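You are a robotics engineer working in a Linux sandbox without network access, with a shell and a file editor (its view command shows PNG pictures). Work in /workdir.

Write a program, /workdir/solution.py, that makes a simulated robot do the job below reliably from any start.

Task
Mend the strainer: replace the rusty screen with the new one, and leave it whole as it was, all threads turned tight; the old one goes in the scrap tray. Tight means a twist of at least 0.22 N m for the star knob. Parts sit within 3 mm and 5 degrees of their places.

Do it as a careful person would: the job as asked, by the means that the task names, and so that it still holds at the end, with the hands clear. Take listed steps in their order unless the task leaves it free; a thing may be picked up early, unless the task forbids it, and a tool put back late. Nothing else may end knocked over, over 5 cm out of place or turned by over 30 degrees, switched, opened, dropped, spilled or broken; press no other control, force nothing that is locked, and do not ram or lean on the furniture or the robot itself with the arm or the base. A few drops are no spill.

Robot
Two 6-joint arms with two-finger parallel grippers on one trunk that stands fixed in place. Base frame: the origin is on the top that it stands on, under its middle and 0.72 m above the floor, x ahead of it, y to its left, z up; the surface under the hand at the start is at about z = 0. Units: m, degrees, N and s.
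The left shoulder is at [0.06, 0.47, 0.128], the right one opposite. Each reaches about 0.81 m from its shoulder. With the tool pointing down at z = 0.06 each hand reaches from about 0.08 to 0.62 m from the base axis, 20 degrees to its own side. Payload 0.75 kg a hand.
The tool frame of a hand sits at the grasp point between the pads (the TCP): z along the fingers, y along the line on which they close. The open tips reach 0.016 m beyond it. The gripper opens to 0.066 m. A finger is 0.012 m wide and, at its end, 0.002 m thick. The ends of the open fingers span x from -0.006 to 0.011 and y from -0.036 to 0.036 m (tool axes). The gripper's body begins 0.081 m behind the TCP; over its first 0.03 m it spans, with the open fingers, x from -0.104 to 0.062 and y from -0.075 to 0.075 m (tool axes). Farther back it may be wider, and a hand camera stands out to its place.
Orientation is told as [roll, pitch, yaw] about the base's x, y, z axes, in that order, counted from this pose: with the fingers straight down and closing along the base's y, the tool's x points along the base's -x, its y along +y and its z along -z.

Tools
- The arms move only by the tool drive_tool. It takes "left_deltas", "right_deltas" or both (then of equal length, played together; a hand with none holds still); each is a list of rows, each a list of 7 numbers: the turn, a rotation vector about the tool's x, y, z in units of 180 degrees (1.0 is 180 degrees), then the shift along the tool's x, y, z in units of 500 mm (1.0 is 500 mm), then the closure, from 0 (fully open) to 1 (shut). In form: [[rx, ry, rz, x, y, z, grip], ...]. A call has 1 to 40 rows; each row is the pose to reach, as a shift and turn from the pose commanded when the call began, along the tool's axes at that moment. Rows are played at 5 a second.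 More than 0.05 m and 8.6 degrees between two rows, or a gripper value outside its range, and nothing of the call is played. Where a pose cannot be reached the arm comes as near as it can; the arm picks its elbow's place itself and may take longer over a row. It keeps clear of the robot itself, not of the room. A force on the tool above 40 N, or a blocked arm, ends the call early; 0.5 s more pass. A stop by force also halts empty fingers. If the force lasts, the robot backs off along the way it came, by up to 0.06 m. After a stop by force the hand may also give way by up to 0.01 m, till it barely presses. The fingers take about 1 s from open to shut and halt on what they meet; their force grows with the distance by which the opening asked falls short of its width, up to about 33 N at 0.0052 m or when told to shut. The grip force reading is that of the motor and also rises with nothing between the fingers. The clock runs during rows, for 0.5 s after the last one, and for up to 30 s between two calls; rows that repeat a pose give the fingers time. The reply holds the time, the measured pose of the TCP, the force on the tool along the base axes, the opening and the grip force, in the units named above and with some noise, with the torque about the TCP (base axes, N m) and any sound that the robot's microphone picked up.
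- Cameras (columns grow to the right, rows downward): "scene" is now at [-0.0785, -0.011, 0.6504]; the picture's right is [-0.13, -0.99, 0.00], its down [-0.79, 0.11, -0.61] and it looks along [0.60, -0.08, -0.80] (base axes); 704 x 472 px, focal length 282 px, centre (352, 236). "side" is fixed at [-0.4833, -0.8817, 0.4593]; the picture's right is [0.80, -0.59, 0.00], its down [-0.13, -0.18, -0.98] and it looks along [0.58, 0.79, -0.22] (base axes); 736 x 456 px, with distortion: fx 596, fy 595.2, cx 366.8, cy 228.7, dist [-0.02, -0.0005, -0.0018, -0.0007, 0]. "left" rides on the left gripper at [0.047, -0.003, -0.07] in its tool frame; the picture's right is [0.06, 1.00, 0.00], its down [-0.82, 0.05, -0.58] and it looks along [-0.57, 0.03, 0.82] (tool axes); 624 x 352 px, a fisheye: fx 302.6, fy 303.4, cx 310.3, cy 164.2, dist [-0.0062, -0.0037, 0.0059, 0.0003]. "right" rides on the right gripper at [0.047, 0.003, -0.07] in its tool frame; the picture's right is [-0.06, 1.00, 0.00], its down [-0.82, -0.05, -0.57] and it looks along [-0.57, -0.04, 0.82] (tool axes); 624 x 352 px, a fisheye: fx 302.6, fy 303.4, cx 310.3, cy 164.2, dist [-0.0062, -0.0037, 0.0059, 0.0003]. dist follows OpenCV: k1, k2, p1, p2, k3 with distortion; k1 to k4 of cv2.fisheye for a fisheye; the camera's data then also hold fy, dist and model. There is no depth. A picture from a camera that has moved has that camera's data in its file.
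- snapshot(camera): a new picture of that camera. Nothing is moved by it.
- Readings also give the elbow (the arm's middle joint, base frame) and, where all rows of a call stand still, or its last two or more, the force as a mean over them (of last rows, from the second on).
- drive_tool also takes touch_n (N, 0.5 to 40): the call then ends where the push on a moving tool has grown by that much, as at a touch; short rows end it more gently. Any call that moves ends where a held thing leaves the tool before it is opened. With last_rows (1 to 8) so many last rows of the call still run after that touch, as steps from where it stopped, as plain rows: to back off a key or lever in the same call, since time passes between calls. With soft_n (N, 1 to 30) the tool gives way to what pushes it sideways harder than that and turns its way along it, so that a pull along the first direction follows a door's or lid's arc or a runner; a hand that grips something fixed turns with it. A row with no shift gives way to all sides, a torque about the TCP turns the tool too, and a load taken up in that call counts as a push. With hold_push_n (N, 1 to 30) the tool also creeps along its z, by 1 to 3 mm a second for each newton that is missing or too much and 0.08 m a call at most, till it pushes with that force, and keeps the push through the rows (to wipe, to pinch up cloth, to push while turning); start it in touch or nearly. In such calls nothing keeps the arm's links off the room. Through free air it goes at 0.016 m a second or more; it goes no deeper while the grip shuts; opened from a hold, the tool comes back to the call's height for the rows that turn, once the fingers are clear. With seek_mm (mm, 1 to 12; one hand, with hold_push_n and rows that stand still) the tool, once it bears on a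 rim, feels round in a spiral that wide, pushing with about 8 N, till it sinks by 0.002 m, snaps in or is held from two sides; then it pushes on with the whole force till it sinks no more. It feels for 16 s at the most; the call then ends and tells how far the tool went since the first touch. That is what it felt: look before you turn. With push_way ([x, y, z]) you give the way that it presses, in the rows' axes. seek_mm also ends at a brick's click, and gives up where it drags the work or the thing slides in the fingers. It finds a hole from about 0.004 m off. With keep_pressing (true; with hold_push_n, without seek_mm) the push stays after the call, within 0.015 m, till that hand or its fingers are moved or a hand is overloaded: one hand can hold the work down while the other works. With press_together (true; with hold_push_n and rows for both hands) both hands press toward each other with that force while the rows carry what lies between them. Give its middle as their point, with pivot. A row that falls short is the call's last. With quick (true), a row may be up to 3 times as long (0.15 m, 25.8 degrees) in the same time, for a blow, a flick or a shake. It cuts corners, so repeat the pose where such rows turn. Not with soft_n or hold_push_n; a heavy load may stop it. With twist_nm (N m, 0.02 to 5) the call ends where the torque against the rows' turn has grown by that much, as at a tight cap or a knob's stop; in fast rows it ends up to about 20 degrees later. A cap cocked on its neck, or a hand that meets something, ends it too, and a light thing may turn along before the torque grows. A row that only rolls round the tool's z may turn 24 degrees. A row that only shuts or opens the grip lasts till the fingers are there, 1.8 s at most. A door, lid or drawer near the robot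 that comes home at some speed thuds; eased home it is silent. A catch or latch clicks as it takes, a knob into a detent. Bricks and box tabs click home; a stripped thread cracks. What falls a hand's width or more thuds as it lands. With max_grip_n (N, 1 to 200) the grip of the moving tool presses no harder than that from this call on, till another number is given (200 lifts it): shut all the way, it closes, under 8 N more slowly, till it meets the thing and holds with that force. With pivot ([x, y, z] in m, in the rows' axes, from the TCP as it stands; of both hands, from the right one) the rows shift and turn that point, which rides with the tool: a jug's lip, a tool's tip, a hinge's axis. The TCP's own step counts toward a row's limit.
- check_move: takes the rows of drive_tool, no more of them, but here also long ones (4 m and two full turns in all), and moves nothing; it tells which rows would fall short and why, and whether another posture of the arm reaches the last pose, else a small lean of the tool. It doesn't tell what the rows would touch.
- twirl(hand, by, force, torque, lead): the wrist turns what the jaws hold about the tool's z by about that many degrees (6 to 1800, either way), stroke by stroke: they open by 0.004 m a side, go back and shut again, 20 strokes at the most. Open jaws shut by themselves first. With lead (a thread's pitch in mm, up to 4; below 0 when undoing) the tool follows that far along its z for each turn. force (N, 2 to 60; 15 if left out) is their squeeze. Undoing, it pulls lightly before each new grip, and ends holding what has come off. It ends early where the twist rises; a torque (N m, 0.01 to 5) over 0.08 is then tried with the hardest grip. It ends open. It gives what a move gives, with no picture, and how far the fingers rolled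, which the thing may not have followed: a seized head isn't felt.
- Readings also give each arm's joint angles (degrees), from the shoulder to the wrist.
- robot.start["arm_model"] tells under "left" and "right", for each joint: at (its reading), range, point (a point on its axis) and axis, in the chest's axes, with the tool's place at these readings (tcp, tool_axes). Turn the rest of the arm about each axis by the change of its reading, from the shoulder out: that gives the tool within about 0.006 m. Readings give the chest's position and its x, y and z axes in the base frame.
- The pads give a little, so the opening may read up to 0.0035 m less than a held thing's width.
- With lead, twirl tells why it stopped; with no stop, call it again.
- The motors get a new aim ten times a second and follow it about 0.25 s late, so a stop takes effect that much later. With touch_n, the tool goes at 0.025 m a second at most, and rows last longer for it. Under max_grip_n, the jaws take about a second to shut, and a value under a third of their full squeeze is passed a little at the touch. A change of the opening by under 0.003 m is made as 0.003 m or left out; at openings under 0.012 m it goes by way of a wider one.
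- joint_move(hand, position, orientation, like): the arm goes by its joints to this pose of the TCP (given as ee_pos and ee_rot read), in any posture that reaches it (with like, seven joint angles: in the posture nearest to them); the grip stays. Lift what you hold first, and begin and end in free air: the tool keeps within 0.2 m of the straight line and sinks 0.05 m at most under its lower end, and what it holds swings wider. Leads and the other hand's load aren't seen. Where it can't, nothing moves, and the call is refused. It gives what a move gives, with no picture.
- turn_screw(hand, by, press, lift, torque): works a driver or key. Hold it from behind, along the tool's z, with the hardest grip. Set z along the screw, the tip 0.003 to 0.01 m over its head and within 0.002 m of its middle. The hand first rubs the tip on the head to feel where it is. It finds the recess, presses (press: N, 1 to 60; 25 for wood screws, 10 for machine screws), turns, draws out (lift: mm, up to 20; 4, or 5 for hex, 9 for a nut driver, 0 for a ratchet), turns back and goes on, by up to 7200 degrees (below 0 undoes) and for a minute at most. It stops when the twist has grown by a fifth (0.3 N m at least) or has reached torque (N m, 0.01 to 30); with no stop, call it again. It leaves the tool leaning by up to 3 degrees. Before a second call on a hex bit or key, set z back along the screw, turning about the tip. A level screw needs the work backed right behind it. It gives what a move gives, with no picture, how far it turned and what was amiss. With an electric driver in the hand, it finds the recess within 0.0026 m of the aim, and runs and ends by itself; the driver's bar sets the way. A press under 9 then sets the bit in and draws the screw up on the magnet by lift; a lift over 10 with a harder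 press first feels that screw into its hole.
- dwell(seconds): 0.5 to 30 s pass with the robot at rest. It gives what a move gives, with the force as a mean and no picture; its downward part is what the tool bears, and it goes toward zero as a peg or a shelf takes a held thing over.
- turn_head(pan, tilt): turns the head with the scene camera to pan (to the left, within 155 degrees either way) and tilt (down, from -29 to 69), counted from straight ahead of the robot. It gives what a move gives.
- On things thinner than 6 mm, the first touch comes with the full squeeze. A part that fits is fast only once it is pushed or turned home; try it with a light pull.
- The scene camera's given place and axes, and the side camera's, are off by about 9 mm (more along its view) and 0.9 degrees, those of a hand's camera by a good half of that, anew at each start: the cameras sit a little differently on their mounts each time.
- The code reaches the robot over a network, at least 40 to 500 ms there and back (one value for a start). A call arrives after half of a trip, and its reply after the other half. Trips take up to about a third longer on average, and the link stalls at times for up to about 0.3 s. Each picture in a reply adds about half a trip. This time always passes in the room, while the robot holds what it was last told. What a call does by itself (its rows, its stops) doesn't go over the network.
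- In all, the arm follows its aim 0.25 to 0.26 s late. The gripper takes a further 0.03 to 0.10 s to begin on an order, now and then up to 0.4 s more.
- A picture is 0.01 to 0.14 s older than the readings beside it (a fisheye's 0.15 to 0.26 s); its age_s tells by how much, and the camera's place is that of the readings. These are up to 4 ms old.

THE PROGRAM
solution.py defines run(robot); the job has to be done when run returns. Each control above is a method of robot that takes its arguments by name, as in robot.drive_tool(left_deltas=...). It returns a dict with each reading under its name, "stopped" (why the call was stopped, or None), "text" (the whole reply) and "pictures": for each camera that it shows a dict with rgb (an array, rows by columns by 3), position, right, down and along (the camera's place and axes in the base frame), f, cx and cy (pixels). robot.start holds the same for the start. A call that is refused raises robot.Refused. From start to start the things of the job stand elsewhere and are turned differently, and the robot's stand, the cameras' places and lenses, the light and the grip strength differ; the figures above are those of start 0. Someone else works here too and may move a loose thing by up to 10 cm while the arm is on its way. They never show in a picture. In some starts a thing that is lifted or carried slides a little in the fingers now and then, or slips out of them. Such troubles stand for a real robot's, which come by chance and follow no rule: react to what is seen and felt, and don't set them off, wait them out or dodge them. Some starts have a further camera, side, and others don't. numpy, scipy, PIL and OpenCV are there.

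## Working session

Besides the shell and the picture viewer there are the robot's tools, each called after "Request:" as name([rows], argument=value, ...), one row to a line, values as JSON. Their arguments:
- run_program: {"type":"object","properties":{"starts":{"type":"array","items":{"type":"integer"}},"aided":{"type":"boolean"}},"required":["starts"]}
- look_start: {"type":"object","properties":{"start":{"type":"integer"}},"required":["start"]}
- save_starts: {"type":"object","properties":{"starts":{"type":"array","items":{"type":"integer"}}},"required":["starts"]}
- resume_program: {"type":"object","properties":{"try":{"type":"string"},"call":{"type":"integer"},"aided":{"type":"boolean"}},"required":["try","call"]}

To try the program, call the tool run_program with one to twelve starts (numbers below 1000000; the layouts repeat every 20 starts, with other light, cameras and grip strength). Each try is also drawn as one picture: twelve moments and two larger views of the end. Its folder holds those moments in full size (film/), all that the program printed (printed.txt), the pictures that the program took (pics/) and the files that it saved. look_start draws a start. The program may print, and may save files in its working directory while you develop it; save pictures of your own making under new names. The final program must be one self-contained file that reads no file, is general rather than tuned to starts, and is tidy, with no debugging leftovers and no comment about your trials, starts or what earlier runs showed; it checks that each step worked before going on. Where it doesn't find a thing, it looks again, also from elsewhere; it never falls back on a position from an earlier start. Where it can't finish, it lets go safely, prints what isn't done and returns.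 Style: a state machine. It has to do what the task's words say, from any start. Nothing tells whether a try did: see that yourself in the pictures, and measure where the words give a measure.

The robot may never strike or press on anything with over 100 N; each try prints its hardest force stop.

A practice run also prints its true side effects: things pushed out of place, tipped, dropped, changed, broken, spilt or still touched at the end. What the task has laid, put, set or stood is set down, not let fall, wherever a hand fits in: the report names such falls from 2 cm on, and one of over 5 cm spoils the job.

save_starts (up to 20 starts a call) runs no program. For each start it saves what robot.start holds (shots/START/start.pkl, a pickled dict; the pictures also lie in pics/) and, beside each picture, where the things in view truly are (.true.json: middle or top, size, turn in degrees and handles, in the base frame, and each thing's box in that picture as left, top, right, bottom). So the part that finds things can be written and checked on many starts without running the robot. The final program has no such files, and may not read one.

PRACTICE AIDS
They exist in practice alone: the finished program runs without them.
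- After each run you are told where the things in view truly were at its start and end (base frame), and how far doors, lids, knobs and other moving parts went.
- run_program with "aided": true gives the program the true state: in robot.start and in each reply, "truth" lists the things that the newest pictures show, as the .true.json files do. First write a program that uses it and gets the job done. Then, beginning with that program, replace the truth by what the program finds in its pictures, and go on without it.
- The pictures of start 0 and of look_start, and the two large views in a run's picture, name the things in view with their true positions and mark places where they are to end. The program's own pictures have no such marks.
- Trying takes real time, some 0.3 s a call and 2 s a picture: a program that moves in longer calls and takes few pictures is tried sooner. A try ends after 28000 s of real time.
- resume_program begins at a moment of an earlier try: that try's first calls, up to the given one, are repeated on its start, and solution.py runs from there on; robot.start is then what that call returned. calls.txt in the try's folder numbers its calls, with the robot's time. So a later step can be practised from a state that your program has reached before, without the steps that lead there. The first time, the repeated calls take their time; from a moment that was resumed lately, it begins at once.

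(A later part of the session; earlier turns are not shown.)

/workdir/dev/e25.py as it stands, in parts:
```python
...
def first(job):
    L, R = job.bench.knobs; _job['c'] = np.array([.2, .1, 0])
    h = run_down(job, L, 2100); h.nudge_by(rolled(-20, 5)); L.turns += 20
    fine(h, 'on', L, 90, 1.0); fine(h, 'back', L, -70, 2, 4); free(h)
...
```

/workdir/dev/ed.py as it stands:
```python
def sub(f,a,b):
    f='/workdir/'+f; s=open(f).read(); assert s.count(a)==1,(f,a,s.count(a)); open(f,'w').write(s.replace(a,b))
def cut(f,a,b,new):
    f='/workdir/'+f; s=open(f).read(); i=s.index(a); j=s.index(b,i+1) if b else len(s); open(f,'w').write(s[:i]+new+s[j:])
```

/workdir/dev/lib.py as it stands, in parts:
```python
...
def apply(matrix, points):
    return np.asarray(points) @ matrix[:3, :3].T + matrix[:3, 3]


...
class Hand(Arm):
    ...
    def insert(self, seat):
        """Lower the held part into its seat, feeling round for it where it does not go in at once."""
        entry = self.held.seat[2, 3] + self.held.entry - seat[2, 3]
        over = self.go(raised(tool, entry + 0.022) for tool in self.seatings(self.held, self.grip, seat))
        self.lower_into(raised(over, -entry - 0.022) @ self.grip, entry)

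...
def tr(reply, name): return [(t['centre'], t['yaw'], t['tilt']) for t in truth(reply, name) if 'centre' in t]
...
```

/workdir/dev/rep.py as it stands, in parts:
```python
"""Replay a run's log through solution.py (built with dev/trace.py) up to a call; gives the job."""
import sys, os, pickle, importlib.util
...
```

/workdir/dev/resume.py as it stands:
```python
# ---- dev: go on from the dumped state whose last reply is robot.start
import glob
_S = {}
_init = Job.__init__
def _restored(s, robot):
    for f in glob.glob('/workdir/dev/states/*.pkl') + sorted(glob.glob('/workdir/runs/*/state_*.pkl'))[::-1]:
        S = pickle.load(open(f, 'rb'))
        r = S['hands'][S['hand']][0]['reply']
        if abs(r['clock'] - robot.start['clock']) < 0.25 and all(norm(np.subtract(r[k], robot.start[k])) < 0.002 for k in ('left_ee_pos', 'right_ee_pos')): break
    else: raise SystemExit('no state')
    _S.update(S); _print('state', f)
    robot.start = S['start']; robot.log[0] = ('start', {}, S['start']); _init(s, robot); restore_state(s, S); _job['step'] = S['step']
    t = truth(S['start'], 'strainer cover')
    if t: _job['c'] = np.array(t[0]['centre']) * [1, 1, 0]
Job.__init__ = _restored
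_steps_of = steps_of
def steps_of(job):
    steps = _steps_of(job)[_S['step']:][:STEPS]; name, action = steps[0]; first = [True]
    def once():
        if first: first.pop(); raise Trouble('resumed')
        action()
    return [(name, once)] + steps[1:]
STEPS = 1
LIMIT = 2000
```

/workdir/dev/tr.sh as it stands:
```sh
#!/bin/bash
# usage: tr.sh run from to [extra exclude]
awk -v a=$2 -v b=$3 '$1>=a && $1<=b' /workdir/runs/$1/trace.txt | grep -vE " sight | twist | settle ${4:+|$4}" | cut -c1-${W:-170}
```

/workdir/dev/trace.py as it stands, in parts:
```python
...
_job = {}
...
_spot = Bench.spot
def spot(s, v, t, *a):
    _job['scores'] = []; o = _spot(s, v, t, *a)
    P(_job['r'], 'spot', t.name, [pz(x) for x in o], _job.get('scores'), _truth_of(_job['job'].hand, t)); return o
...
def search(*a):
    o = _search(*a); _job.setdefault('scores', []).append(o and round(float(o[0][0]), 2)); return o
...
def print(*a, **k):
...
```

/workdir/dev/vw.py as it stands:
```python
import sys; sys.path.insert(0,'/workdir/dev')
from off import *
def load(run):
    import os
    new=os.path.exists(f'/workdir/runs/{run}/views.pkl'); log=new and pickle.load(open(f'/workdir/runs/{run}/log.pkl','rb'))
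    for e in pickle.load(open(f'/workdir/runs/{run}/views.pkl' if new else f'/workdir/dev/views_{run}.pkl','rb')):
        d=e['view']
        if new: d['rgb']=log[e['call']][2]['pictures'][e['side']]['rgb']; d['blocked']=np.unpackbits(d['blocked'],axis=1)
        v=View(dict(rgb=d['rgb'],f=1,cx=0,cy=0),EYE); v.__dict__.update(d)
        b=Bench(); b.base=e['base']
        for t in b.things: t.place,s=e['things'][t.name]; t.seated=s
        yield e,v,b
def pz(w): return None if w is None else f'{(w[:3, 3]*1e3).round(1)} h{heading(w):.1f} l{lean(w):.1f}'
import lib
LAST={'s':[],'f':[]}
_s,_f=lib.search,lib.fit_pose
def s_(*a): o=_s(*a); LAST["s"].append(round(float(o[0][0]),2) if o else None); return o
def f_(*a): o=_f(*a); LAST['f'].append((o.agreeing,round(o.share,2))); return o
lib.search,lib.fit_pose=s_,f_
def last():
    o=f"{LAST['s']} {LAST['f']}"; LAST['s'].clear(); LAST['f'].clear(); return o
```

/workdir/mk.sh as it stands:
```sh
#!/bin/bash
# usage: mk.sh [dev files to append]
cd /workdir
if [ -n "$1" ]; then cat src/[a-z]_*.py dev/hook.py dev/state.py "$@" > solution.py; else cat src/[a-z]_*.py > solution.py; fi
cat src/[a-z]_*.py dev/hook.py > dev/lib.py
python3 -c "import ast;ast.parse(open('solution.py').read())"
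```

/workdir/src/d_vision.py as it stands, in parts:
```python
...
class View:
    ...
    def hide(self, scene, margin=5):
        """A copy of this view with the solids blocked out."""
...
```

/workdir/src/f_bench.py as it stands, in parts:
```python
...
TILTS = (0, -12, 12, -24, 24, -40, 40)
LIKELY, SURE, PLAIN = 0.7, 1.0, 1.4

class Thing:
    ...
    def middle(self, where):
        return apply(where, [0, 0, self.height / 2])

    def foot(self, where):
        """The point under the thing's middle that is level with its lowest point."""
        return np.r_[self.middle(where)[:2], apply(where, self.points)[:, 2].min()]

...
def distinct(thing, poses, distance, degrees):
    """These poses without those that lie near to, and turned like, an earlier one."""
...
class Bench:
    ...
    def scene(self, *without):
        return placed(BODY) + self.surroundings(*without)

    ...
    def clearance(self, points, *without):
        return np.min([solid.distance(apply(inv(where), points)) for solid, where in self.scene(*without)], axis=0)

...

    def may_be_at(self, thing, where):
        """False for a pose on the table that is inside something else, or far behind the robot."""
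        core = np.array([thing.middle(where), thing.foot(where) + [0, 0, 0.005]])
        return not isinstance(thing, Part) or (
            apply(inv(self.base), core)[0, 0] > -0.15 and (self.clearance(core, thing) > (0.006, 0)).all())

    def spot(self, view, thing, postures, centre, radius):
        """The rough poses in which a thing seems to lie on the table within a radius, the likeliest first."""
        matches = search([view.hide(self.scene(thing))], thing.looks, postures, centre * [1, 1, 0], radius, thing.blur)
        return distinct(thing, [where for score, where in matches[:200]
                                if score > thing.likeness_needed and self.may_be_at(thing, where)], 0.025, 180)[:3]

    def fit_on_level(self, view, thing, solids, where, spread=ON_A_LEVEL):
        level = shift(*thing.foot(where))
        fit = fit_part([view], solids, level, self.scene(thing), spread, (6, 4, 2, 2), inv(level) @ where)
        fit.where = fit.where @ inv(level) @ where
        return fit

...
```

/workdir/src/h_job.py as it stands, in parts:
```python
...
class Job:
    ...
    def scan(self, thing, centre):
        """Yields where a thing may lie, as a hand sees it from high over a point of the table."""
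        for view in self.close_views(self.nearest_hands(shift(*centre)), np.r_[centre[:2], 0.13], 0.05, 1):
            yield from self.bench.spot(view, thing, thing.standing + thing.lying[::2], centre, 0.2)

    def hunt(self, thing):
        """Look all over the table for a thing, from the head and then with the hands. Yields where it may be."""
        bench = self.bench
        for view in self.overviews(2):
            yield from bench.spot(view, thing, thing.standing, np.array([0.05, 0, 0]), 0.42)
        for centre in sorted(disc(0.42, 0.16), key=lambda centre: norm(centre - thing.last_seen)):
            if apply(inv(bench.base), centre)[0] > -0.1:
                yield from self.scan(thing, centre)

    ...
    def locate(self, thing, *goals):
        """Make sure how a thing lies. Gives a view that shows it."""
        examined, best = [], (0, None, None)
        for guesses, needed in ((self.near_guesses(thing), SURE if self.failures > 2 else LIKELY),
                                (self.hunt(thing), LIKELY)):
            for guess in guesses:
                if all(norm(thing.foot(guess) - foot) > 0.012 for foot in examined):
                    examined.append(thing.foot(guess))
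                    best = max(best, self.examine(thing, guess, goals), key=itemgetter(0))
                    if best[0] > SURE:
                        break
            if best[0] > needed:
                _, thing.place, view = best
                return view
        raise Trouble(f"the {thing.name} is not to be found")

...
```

```bash
cd /workdir && rm -rf dev/src_064 && cp -r src dev/src_064; W=205 dev/tr.sh 064_start162 198 890 " go | spot | rate| sink | detour | tug | sweep " | uniq | head -120
```

```text
201 t402 lift left star knob grip [-0.  -0.2 23.5] h89.9 l179.3 w 0.031
201 t402 ## INJECT left star knob row 5 of 29
202 t407 ## trouble: the left arm was halted: injected
333 t923 located left star knob [182.5 198.5  16.4] h-165 l90 [[172, 63, 15, 29.0, 53], [141, -39, 12, 45.0, 0]]
333 t923 rough left 39 ('[182.  205.9  25.6] h-14.9 l156.0', np.float64(4.7))
335 t952 rough left 39 ('[182.  205.9  25.6] h-14.9 l156.0', np.float64(4.7))
338 t961 track left star knob None [0.14] (17, 0.4) [[172, 63, 15, 29.0, 53], [141, -39, 12, 45.0, 0]]
338 t961 ## trouble: the left star knob is not where it was
344 t969 leaflet [317.9  21.9   0. ] h12.7 l0.0 (169, 0.97) 0.94 [[315, 22, 133, -78.0, 0]]
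374 t1072 located left star knob [172.7  61.7  15. ] h-106 l53 [[172, 63, 15, 29.0, 53], [141, -39, 12, 45.0, 0]]
374 t1072 rough left 87 ('[169.8  69.1  26. ] h0.0 l168.0', np.float64(2.8))
377 t1102 track left star knob None [0.16] (0, 0.0) [[172, 63, 15, 29.0, 53], [141, -39, 12, 45.0, 0]]
377 t1102 ## trouble: the left star knob is not where it was
505 t1660 located left star knob [172.8  61.2  15.1] h-107 l53 [[172, 63, 15, 29.0, 53], [141, -39, 12, 45.0, 0]]
505 t1660 rough right 12 ('[177.9  56.2  24. ] h-90.6 l140.0', np.float64(-7.4))
508 t1676 track left star knob [176.3  49.9   8.7] h-107.6 l53.0 [0.31] (22, 0.51) [[172, 63, 15, 29.0, 53], [141, -39, 12, 45.0, 0]]
514 t1691 ## trouble: the right arm was halted: stopped in row 4 (right hand): the held thing left the tool; the commanded pose is now the measured one
669 t2349 located left star knob [172.1 104.5  16.3] h122 l90 [[173, 105, 16, -144.0, 90], [141, -39, 12, 45.0, 0]]
669 t2349 rough left 105 ('[174.6  96.6  26. ] h31.6 l168.0', np.float64(5.4))
670 t2365 rough left 105 ('[174.6  96.6  26. ] h31.6 l168.0', np.float64(5.4))
673 t2378 track left star knob [167.6 114.2  16.5] h120.0 l90.0 [0.39] (16, 0.35) [[173, 105, 16, -144.0, 90], [141, -39, 12, 45.0, 0]]
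677 t2389 lift left star knob grip [ -0.1 -11.4   9. ] h90.4 l90.0 w 0.0224
692 t2431 located left star knob [232.3 346.9  16.4] h-5 l90 [[232, 347, 16, 85.0, 90], [141, -39, 12, 45.0, 0]]
695 t2439 track left star knob [244.  345.9  16.5] h-5.4 l90.1 [0.81] (57, 0.76) [[232, 347, 16, 85.0, 90], [141, -39, 12, 45.0, 0]]
700 t2452 lift left star knob grip [-13.5  -0.1  13. ] h20.3 l102.1 w 0.0356
711 t2474 located left star knob [240.6 341.1  15.2] h-31 l53 [[240, 342, 15, 105.0, 53], [141, -39, 12, 45.0, 0]]
714 t2483 track left star knob [248.9 343.9   9.1] h-31.1 l53.1 [0.68] (47, 0.6) [[240, 342, 15, 105.0, 53], [141, -39, 12, 45.0, 0]]
719 t2496 lift left star knob grip [-7.5  0.  21.5] h56.6 l151.1 w 0.0356
723 t2505 regauge True [-8.6  0.1 22.5] h56.6 l151.1 part [240.5 340.9  19.3] h14.8 l0.2 [[240, 341, 30, 164.0, 0], [141, -39, 12, 45.0, 0]]
731 t2522 located left star knob [240.8 339.3  11.4] h14 l0 [[240, 340, 12, 164.0, 0], [141, -39, 12, 45.0, 0]]
731 t2522 ## done: unscrew the left star knob
739 t2547 lift clamp bar grip [ 0.2 -0.3 19.5] h-90.0 l179.8 w 0.0248
740 t2549 ## trouble: the left arm was halted: stopped in row 5 (left hand): the held thing left the tool; the commanded pose is now the measured one
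752 t2594 located clamp bar [-23.    3.8 102.1] h176 l46 [[-291, 17, 7, -81.0, 180]]
760 t2647 ## trouble: the fingers missed the clamp bar
766 t2657 leaflet [324.5  28.9   0. ] h11.0 l0.0 (162, 0.93) 0.91 [[322, 29, 133, -80.0, 0]]
783 t2751 located clamp bar [-42.2 -25.2  69.7] h179 l51 [[-291, 17, 7, -81.0, 180]]
783 t2751 rough left 8 ('[-48.2 -23.6  80.9] h-91.3 l180.0', np.float64(-5.5))
786 t2782 track clamp bar None [0.23] (21, 0.38) [[-291, 17, 7, -81.0, 180]]
786 t2782 ## trouble: the clamp bar is not where it was
881 t3399 located clamp bar [ 251.5 -122.9   12.7] h-170 l90 [[-291, 17, 7, -81.0, 180]]
881 t3399 rough left 7 ('[ 247.5 -123.6   32. ] h-79.7 l180.0', np.float64(-6.5))
```

View /workdir/runs/064_start162/film.png

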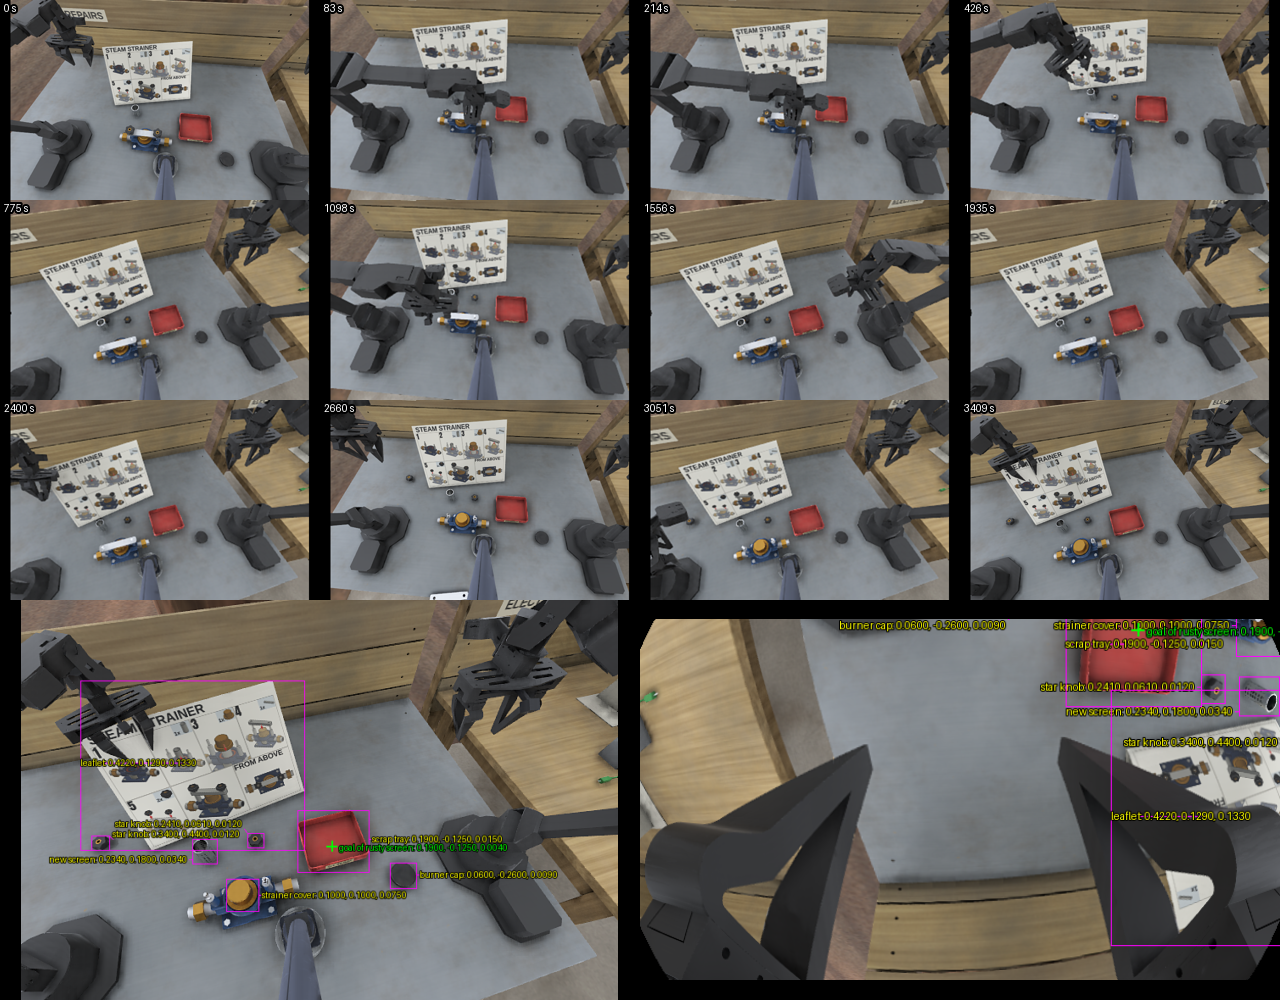

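```bash
cd /workdir && cat > dev/t64.py <<'E'
from vw import *
log=pickle.load(open('runs/064_start162/log.pkl','rb'))
for i in range(736,746):
    e=log[i]; r=e[2]; print(i,e[0],len(e[1].get('left_deltas',[])),r.get('clock'),r.get('left_ee_pos'),r.get('left_ee_rot'),r.get('left_ft_force'),r.get('left_width'),[x[:150] for x in r['text'].split('\n') if 'sound' in x or 'stop' in x or 'hear' in x], tr(r,'clamp bar'))
rows=np.array(log[740][1]['left_deltas']); print((rows[:,3:6]*500).round(), (rows[:,:3]*180).round())
E
python3 dev/t64.py; W=200 dev/tr.sh 064_start162 731 752
```

```text
736 drive_tool 8 2538.8 [0.0954, 0.0974, 0.1365] [-0.5, -0.6, -92.2] [-0.2, -1.7, 4.1] 0.0449 [] [([0.1, 0.1, 0.1], -90.0, 0)]
737 drive_tool 15 2542.4 [0.0963, 0.0977, 0.1116] [-0.5, -0.5, -92.2] [0.4, -1.2, 4.1] 0.0449 [] [([0.1, 0.1, 0.1], -90.0, 0)]
738 drive_tool 4 2544.2 [0.0961, 0.098, 0.1109] [-0.5, -0.4, -92.2] [-1.0, 1.7, 6.3] 0.0248 [] [([0.1, 0.1, 0.1], -90.0, 0)]
739 drive_tool 11 2547.0 [0.0957, 0.0994, 0.156] [-0.5, 0.3, -92.4] [0.3, -0.5, -11.2] 0.0248 [] [([0.101, 0.102, 0.145], -90.0, 1)]
740 drive_tool 15 2549.7 [0.0185, 0.1383, 0.1604] [-0.3, -0.4, -92.4] [-0.4, -1.1, 0.8] 0.0 ['stopped in row 5 (left hand): the held thing left the tool; the commanded pose is now the measured one'] [([-0.191, 0.117, 0.007], -81.0, 180)]
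741 drive_tool 2 2551.4 [0.0187, 0.1383, 0.1603] [-0.4, -0.4, -92.4] [0.0, -1.4, 0.6] 0.0502 [] [([-0.191, 0.117, 0.007], -81.0, 180)]
742 drive_tool 3 2552.6 [0.019, 0.1364, 0.1683] [-1.1, -0.3, -92.4] [-0.7, 0.2, -5.3] 0.0502 [] [([-0.191, 0.117, 0.007], -81.0, 180)]
743 drive_tool 2 2554.1 [0.019, 0.1361, 0.1691] [-1.4, -0.4, -92.5] [-0.8, -1.5, -5.8] 0.066 [] [([-0.191, 0.117, 0.007], -81.0, 180)]
744 drive_tool 10 2556.8 [0.0164, 0.1752, 0.2561] [-0.9, -0.7, -92.7] [-0.1, -8.9, 4.2] 0.066 [] [([-0.191, 0.117, 0.007], -81.0, 180)]
745 snapshot 0 None None None None None [] [([-0.191, 0.117, 0.007], -81.0, 180)]
[[   1.    0.    2.]
 [  11.  -27.    4.]
 [  21.  -50.    4.]
 [  33.  -72.    4.]
 [  46.  -92.    4.]
 [  61. -111.    5.]
 [  77. -128.    6.]
 [  77. -128.    6.]
 [  73. -127.   43.]
 [  73. -126.   67.]
 [  74. -125.   91.]
 [  77. -123.  114.]
 [  82. -121.  136.]
 [  82. -121.  136.]
 [  82. -121.  136.]] [[-0.  0.  0.]
 [ 0.  1. -0.]
 [ 0.  1. -0.]
 [ 0.  1. -0.]
 [ 0.  1. -0.]
 [ 1.  1. -0.]
 [ 1.  1. -0.]
 [ 1.  1. -0.]
 [ 0.  3. -0.]
 [-0.  3. -1.]
 [-0.  3. -1.]
 [-0.  3. -1.]
 [-0.  3. -1.]
 [-0.  3. -1.]
 [-0.  3. -1.]]
731 t2522 left go None off False w 0.0657 [ -3.  -9. 126.   2.  62. -96.]
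731 t2522   rate left star knob 2 1.18 [240.8 339.3  11.4] h14 l0
731 t2522   rate left star knob 2 1.02 [240.9 339.2  11.4] h180 l180
731 t2522   rate left star knob 2 0.76 [245.9 331.9  15.1] h-103 l53
731 t2522   rate left star knob 2 0.57 [249.1 335.4  15.2] h-70 l53
731 t2522   rate left star knob 2 0.56 [238.2 335.   15.2] h-168 l53
731 t2522 located left star knob [240.8 339.3  11.4] h14 l0 [[240, 340, 12, 164.0, 0], [141, -39, 12, 45.0, 0]]
731 t2522 ## done: unscrew the left star knob
733 t2534 left go [  0.    0.  137.2] h-90.0 l180.0 off [-0.1 -0.4  2.5] w 0.0449 [ 85.   5. 102.  -1.  73.  -6.]
737 t2542 sink [ 0.5 -0.5  1.2] F [0.4, -1.2, 4.1]
739 t2547 lift clamp bar grip [ 0.2 -0.3 19.5] h-90.0 l179.8 w 0.0248
740 t2549 ## trouble: the left arm was halted: stopped in row 5 (left hand): the held thing left the tool; the commanded pose is now the measured one
744 t2556 left go [-75.8  80.1 255. ] h-90.0 l180.0 off [-1.  -2.3  2.6] w 0.066 [ 98. -12.  98.   1.  93.   5.]
745 t2556 spot clamp bar [] [0.75] [[-291, 17, 7, -81.0, 180]]
747 t2582 left go [  0.   40.  294.2] h-90.0 l180.0 off [ 2.  -0.4 -2.7] w 0.066 [ 83.  -3.  82.   1. 101. -10.]
749 t2587 left go [-40.    0.  294.2] h-0.0 l180.0 off [ 0.4 -1.3 -0.9] w 0.066 [ 90.   4.  73.   1. 103.  88.]
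751 t2594 left go [ 40.   -0.  294.2] h180.0 l180.0 off [ 0.5 -0.8 -1. ] w 0.066 [  78.    5.   71.    1.  103. -104.]
752 t2594   rate clamp bar 3 0.76 [-23.    3.8 102.1] h176 l46
752 t2594   rate clamp bar 3 0.64 [  0.1 -28.6 107.7] h-134 l49
752 t2594   rate clamp bar 3 0.62 [ 19.9 -51.2  54.8] h-4 l32
752 t2594   rate clamp bar 3 0.64 [-59.7 -48.   37.4] h-87 l15
752 t2594   rate clamp bar 3 0.75 [ 8.9  9.3 56.9] h11 l47
752 t2594   rate clamp bar 3 0.76 [-12.9   7.6  53.4] h-167 l43
752 t2594 located clamp bar [-23.    3.8 102.1] h176 l46 [[-291, 17, 7, -81.0, 180]]
```

```bash
cd /workdir && cat > dev/t65.py <<'E'
import re,glob,ast,numpy as np,collections
rows=[]
for f in sorted(glob.glob('runs/0[3-6]*/trace.txt')):
    if int(f[5:8])<38: continue
    rates={}
    for l in open(f):
        m=re.match(r'(\d+) t\d+\s+rate (.*?) (\d) (\d\.\d\d) \[(.*?)\] h(\S+) l(\d+)',l)
        if m: rates[(m[2],m[5].strip())]=(float(m[4]),int(m[3]))
        m=re.match(r'(\d+) t\d+ located (.*?) \[(.*?)\] h(\S+) l(\d+) (.*)',l)
        if m and m[6]!='None' and (m[2],m[3].strip()) in rates:
            p=np.array(m[3].split(),float); T=ast.literal_eval(m[6])
            d=min(np.linalg.norm(p-t[:3]) for t in T)
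            rows.append((m[2].split()[-1] if 'screen' not in m[2] else m[2],p[2]>45,int(m[5])>20,*rates[(m[2],m[3].strip())],d,f[5:17],m[1]))
G=collections.defaultdict(list)
for r in rows: G[(r[0],'aloft' if r[1] else 'table','tilted' if r[2] else 'up',r[5]<10)].append(r)
for k in sorted(G):
    v=sorted(x[3] for x in G[k]); print(k,len(v),v[:9], [(x[6],x[7]) for x in G[k]] if not k[3] else '')
E
python3 dev/t65.py
```

```text
('bar', 'aloft', 'tilted', np.False_) 2 [0.76, 0.79] [('064_start162', '752'), ('064_start162', '783')]
('bar', 'aloft', 'up', np.True_) 6 [1.52, 1.57, 1.59, 1.6, 1.64, 1.72] 
('bar', 'table', 'tilted', np.False_) 1 [0.97] [('064_start162', '881')]
('bar', 'table', 'up', np.True_) 45 [1.93, 1.93, 1.94, 1.94, 1.94, 1.95, 1.95, 1.95, 1.95] 
('cover', 'aloft', 'tilted', np.False_) 1 [0.72] [('063_start151', '220')]
('cover', 'aloft', 'up', np.False_) 1 [0.91] [('063_start151', '544')]
('cover', 'aloft', 'up', np.True_) 3 [1.76, 1.8, 1.88] 
('cover', 'table', 'tilted', np.True_) 1 [0.71] 
('cover', 'table', 'up', np.True_) 25 [1.87, 1.91, 1.92, 1.92, 1.92, 1.92, 1.92, 1.92, 1.92] 
('knob', 'aloft', 'up', np.True_) 144 [1.05, 1.18, 1.5, 1.51, 1.51, 1.51, 1.51, 1.52, 1.52] 
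('knob', 'table', 'tilted', np.False_) 3 [0.74, 0.75, 0.77] [('063_start150', '186'), ('063_start152', '135'), ('064_start162', '333')]
('knob', 'table', 'tilted', np.True_) 24 [0.85, 0.89, 0.89, 0.93, 1.0, 1.01, 1.01, 1.04, 1.04] 
('knob', 'table', 'up', np.True_) 95 [1.09, 1.09, 1.11, 1.11, 1.15, 1.15, 1.15, 1.16, 1.16] 
('new screen', 'table', 'tilted', np.False_) 8 [0.73, 0.74, 0.77, 0.78, 0.79, 0.84, 0.96, 1.47] [('038_start146', '438'), ('038_start146', '483'), ('038_start146', '518'), ('038_start146', '610'), ('038_start146', '655'), ('038_start146', '687'), ('038_start146', '784'), ('038_start146', '820')]
('new screen', 'table', 'tilted', np.True_) 9 [1.29, 1.31, 1.35, 1.37, 1.45, 1.51, 1.59, 1.61, 1.9] 
('new screen', 'table', 'up', np.True_) 29 [1.83, 1.85, 1.86, 1.87, 1.88, 1.88, 1.89, 1.91, 1.92] 
('rusty screen', 'aloft', 'tilted', np.True_) 2 [1.84, 1.85] 
('rusty screen', 'aloft', 'up', np.True_) 3 [1.57, 1.79, 1.82] 
('rusty screen', 'table', 'tilted', np.True_) 1 [1.58] 
('rusty screen', 'table', 'up', np.True_) 1 [1.88] 
('tray', 'table', 'up', np.True_) 60 [1.57, 1.62, 1.63, 1.66, 1.67, 1.7, 1.71, 1.72, 1.72] 
```

```bash
cd /workdir && python3 - <<'E'
import sys
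sys.path.insert(0,'/workdir/dev')
from ed import *
sub('src/f_bench.py','LIKELY, SURE, PLAIN = 0.7, 1.0, 1.4','POSSIBLE, LIKELY, SURE, PLAIN = 0.7, 0.83, 1.0, 1.4')
sub('src/h_job.py','(self.hunt(thing), LIKELY)):','(self.hunt(thing), POSSIBLE)):')
cut('src/f_bench.py','    def may_be_at(','    def fit_on_level(','''    def may_be_at(self, thing, where):
        """False for a pose on the table that is inside something else."""
        core = np.array([thing.middle(where), thing.foot(where) + [0, 0, 0.005]])
        return not isinstance(thing, Part) or (self.clearance(core, thing) > (0.006, 0)).all()

    def spot(self, view, thing, postures, centre, radius, behind):
        """The rough poses in which a thing seems to lie on the table, the likeliest first.

        They are within a radius of a centre, and at most so far behind the robot.
        """
        matches = search([view.hide(self.scene(thing))], thing.looks, postures, centre * [1, 1, 0], radius, thing.blur)
        return distinct(thing, [where for score, where in matches[:200]
                                if score > thing.likeness_needed and self.may_be_at(thing, where)
                                and apply(inv(self.base), thing.middle(where))[0] > -behind], 0.025, 180)[:3]

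''')
sub('src/h_job.py','thing.standing + thing.lying[::2], centre, 0.2)','thing.standing + thing.lying[::2], centre, 0.2, behind=0.3)')
sub('src/h_job.py','np.array([0.05, 0, 0]), 0.42)','np.array([0.05, 0, 0]), 0.42, behind=0.15)')
sub('dev/trace.py','''def spot(s, v, t, *a):
    _job['scores'] = []; o = _spot(s, v, t, *a)''','''def spot(s, v, t, *a, **k):
    _job['scores'] = []; o = _spot(s, v, t, *a, **k)''')
sub('dev/resume.py','LIMIT = 2000','LIMIT = 4200')
E
grep -n "def may_be_at" -A22 src/f_bench.py; ./mk.sh; python3 dev/lint.py; ./mk.sh dev/trace.py dev/resume.py; ls runs/064_start162/*.pkl; grep -n "" runs/064_start162/calls.txt | sed -n 738,743p
```

```text
198:    def may_be_at(self, thing, where):
199-        """False for a pose on the table that is inside something else."""
200-        core = np.array([thing.middle(where), thing.foot(where) + [0, 0, 0.005]])
201-        return not isinstance(thing, Part) or (self.clearance(core, thing) > (0.006, 0)).all()
202-
203-    def spot(self, view, thing, postures, centre, radius, behind):
204-        """The rough poses in which a thing seems to lie on the table, the likeliest first.
205-
206-        They are within a radius of a centre, and at most so far behind the robot.
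207-        """
208-        matches = search([view.hide(self.scene(thing))], thing.looks, postures, centre * [1, 1, 0], radius, thing.blur)
209-        return distinct(thing, [where for score, where in matches[:200]
210-                                if score > thing.likeness_needed and self.may_be_at(thing, where)
211-                                and apply(inv(self.base), thing.middle(where))[0] > -behind], 0.025, 180)[:3]
212-
213-    def fit_on_level(self, view, thing, solids, where, spread=ON_A_LEVEL):
214-        level = shift(*thing.foot(where))
215-        fit = fit_part([view], solids, level, self.scene(thing), spread, (6, 4, 2, 2), inv(level) @ where)
216-        fit.where = fit.where @ inv(level) @ where
217-        return fit
218-
219-    def track(self, view, thing):
220-        """The exact pose of a thing on the table that lies about as it is thought to, or None."""
unknown attrs {'joint_move', 'Enum', 'turn_head', 'drive_tool', 'snapshot', 'dwell'}
unknown names set()
unused set()
unused local edges {'eye'}
long []
runs/064_start162/log.pkl
runs/064_start162/state_202.pkl
runs/064_start162/state_338.pkl
runs/064_start162/state_377.pkl
runs/064_start162/state_514.pkl
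runs/064_start162/state_740.pkl
runs/064_start162/state_760.pkl
runs/064_start162/state_786.pkl
runs/064_start162/views.pkl
738:738 2544.2 s drive_tool
739:739 2547.0 s drive_tool
740:740 2549.7 s drive_tool
741:741 2551.4 s drive_tool
742:742 2552.6 s drive_tool
743:743 2554.1 s drive_tool
```

Request:
resume_program(try="064_start162", call=740, aided=true)

```text
start 162: the program ran to its end; ended at 2598 s after 12 calls; force stops 0; side effects: none; picture: runs/065_start162/film.png
truly, at the start (base frame, m): new screen middle [0.237, 0.174, 0.034], turned 94.0 degrees; strainer cover middle [0.1, 0.1, 0.075], turned -90.0 degrees; clamp bar middle [0.1, 0.1, 0.1], turned -90.0 degrees; star knob middle [0.1, 0.156, 0.118], turned -90.0 degrees; star knob middle [0.1, 0.044, 0.118], turned -90.0 degrees; scrap tray top [0.19, -0.125, 0.004], turned -90.0 degrees; leaflet middle [0.415, 0.122, 0.133], turned -78.0 degrees; burner cap middle [0.06, -0.26, 0.009], turned -102.0 degrees
truly, at the end (base frame, m): new screen middle [0.234, 0.18, 0.034], turned 96.0 degrees; strainer cover middle [0.1, 0.1, 0.075], turned -90.0 degrees; clamp bar middle [-0.191, 0.117, 0.007], turned -81.0 degrees; star knob middle [0.34, 0.44, 0.012], turned 164.0 degrees; star knob middle [0.241, 0.061, 0.012], turned 45.0 degrees; scrap tray top [0.19, -0.125, 0.004], turned -90.0 degrees; burner cap middle [0.06, -0.26, 0.009], turned -102.0 degrees; scrap tray middle [0.19, -0.125, 0.015], turned -90.0 degrees
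state /workdir/runs/064_start162/state_740.pkl
0 trouble: resumed
calls 13 clock 2597.6 real 60 cpu 29
```

```bash
cd /workdir && cat runs/065_start162/trace.txt | grep -v " sight " | cut -c1-170; sed -i 's/^STEPS = .*/STEPS = 20/' dev/resume.py; ./mk.sh dev/trace.py dev/resume.py
```

```text
0 t0 ## trouble: resumed
4 t2557 left go [-75.8  80.1 255. ] h-90.0 l180.0 off [-0.9 -2.2  1.8] w 0.066 [ 98. -12.  98.   1.  93.   5.]
5 t2557 spot clamp bar ['[-288.    17.9    0. ] h10.0 l0.0'] [0.74] [[-291, 17, 7, -81.0, 180]]
7 t2585 left go [-268.    52.5  174.2] h-120.0 l180.0 off [ 0.5 -1.6 -4.3] w 0.066 [126.   8.  91.   1.  81.   3.]
9 t2590 left go [-322.6   37.9  174.2] h-30.0 l180.0 off [ 1.3 -0.2 -2.8] w 0.066 [131.  17.  79.   1.  84.  98.]
11 t2597 left go [-253.3   -2.1  174.2] h150.0 l180.0 off [-1.  -0.9  0.5] w 0.066 [120.  15.  81.   0.  83. -92.]
12 t2597   rate clamp bar 3 1.95 [-290.5   17.5    7.1] h9 l0
12 t2597   rate clamp bar 3 0.95 [-282.9   18.2    6.9] h1 l0
12 t2597   rate clamp bar 3 0.70 [-273.5   17.6    7. ] h-9 l0
12 t2597   rate clamp bar 3 0.75 [-282.5   19.1   12.6] h-171 l90
12 t2597 located clamp bar [-290.5   17.5    7.1] h9 l0 [[-291, 17, 7, -81.0, 180]]
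12 t2597 ## done: lift off the clamp bar
```

Request:
resume_program(try="064_start162", call=740, aided=true)

```text
start 162: the program ran to its end; ended at 3389 s after 348 calls; force stops 0; side effects: none; picture: runs/066_start162/film.png
truly, at the start (base frame, m): new screen middle [0.237, 0.174, 0.034], turned 94.0 degrees; strainer cover middle [0.1, 0.1, 0.075], turned -90.0 degrees; clamp bar middle [0.1, 0.1, 0.1], turned -90.0 degrees; star knob middle [0.1, 0.156, 0.118], turned -90.0 degrees; star knob middle [0.1, 0.044, 0.118], turned -90.0 degrees; scrap tray top [0.19, -0.125, 0.004], turned -90.0 degrees; leaflet middle [0.415, 0.122, 0.133], turned -78.0 degrees; burner cap middle [0.06, -0.26, 0.009], turned -102.0 degrees
truly, at the end (base frame, m): new screen middle [0.101, 0.1, 0.05], turned 81.0 degrees; strainer cover middle [0.101, 0.1, 0.075], turned -90.0 degrees; clamp bar middle [0.1, 0.1, 0.1], turned -91.0 degrees; star knob middle [0.1, 0.156, 0.119], turned 28.0 degrees; star knob middle [0.1, 0.044, 0.119], turned -92.0 degrees; rusty screen middle [0.191, -0.123, 0.038], turned -90.0 degrees; scrap tray top [0.19, -0.125, 0.004], turned -90.0 degrees; burner cap middle [0.06, -0.26, 0.009], turned -102.0 degrees; scrap tray middle [0.19, -0.125, 0.015], turned -90.0 degrees; leaflet middle [0.422, 0.129, 0.133], turned -80.0 degrees
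state /workdir/runs/065_start162/state_0.pkl
0 trouble: resumed
calls 349 clock 3389.3 real 660 cpu 82
```

```bash
cd /workdir && rm -rf dev/src_066 && cp -r src dev/src_066 && ./mk.sh && python3 dev/lint.py && md5sum solution.py && grep -n "open(\|pickle\|truth\|import " solution.py
```

```text
unknown attrs {'Enum', 'snapshot', 'dwell', 'joint_move', 'turn_head', 'drive_tool'}
unknown names set()
unused set()
unused local edges {'eye'}
long []
3d6347839326383bba9204d643335568  solution.py
7:import copy
8:import enum
9:import itertools
10:from functools import partial
11:from operator import itemgetter
13:import cv2
14:import numpy as np
15:from numpy.linalg import inv, norm
16:from scipy.spatial.transform import Rotation
```

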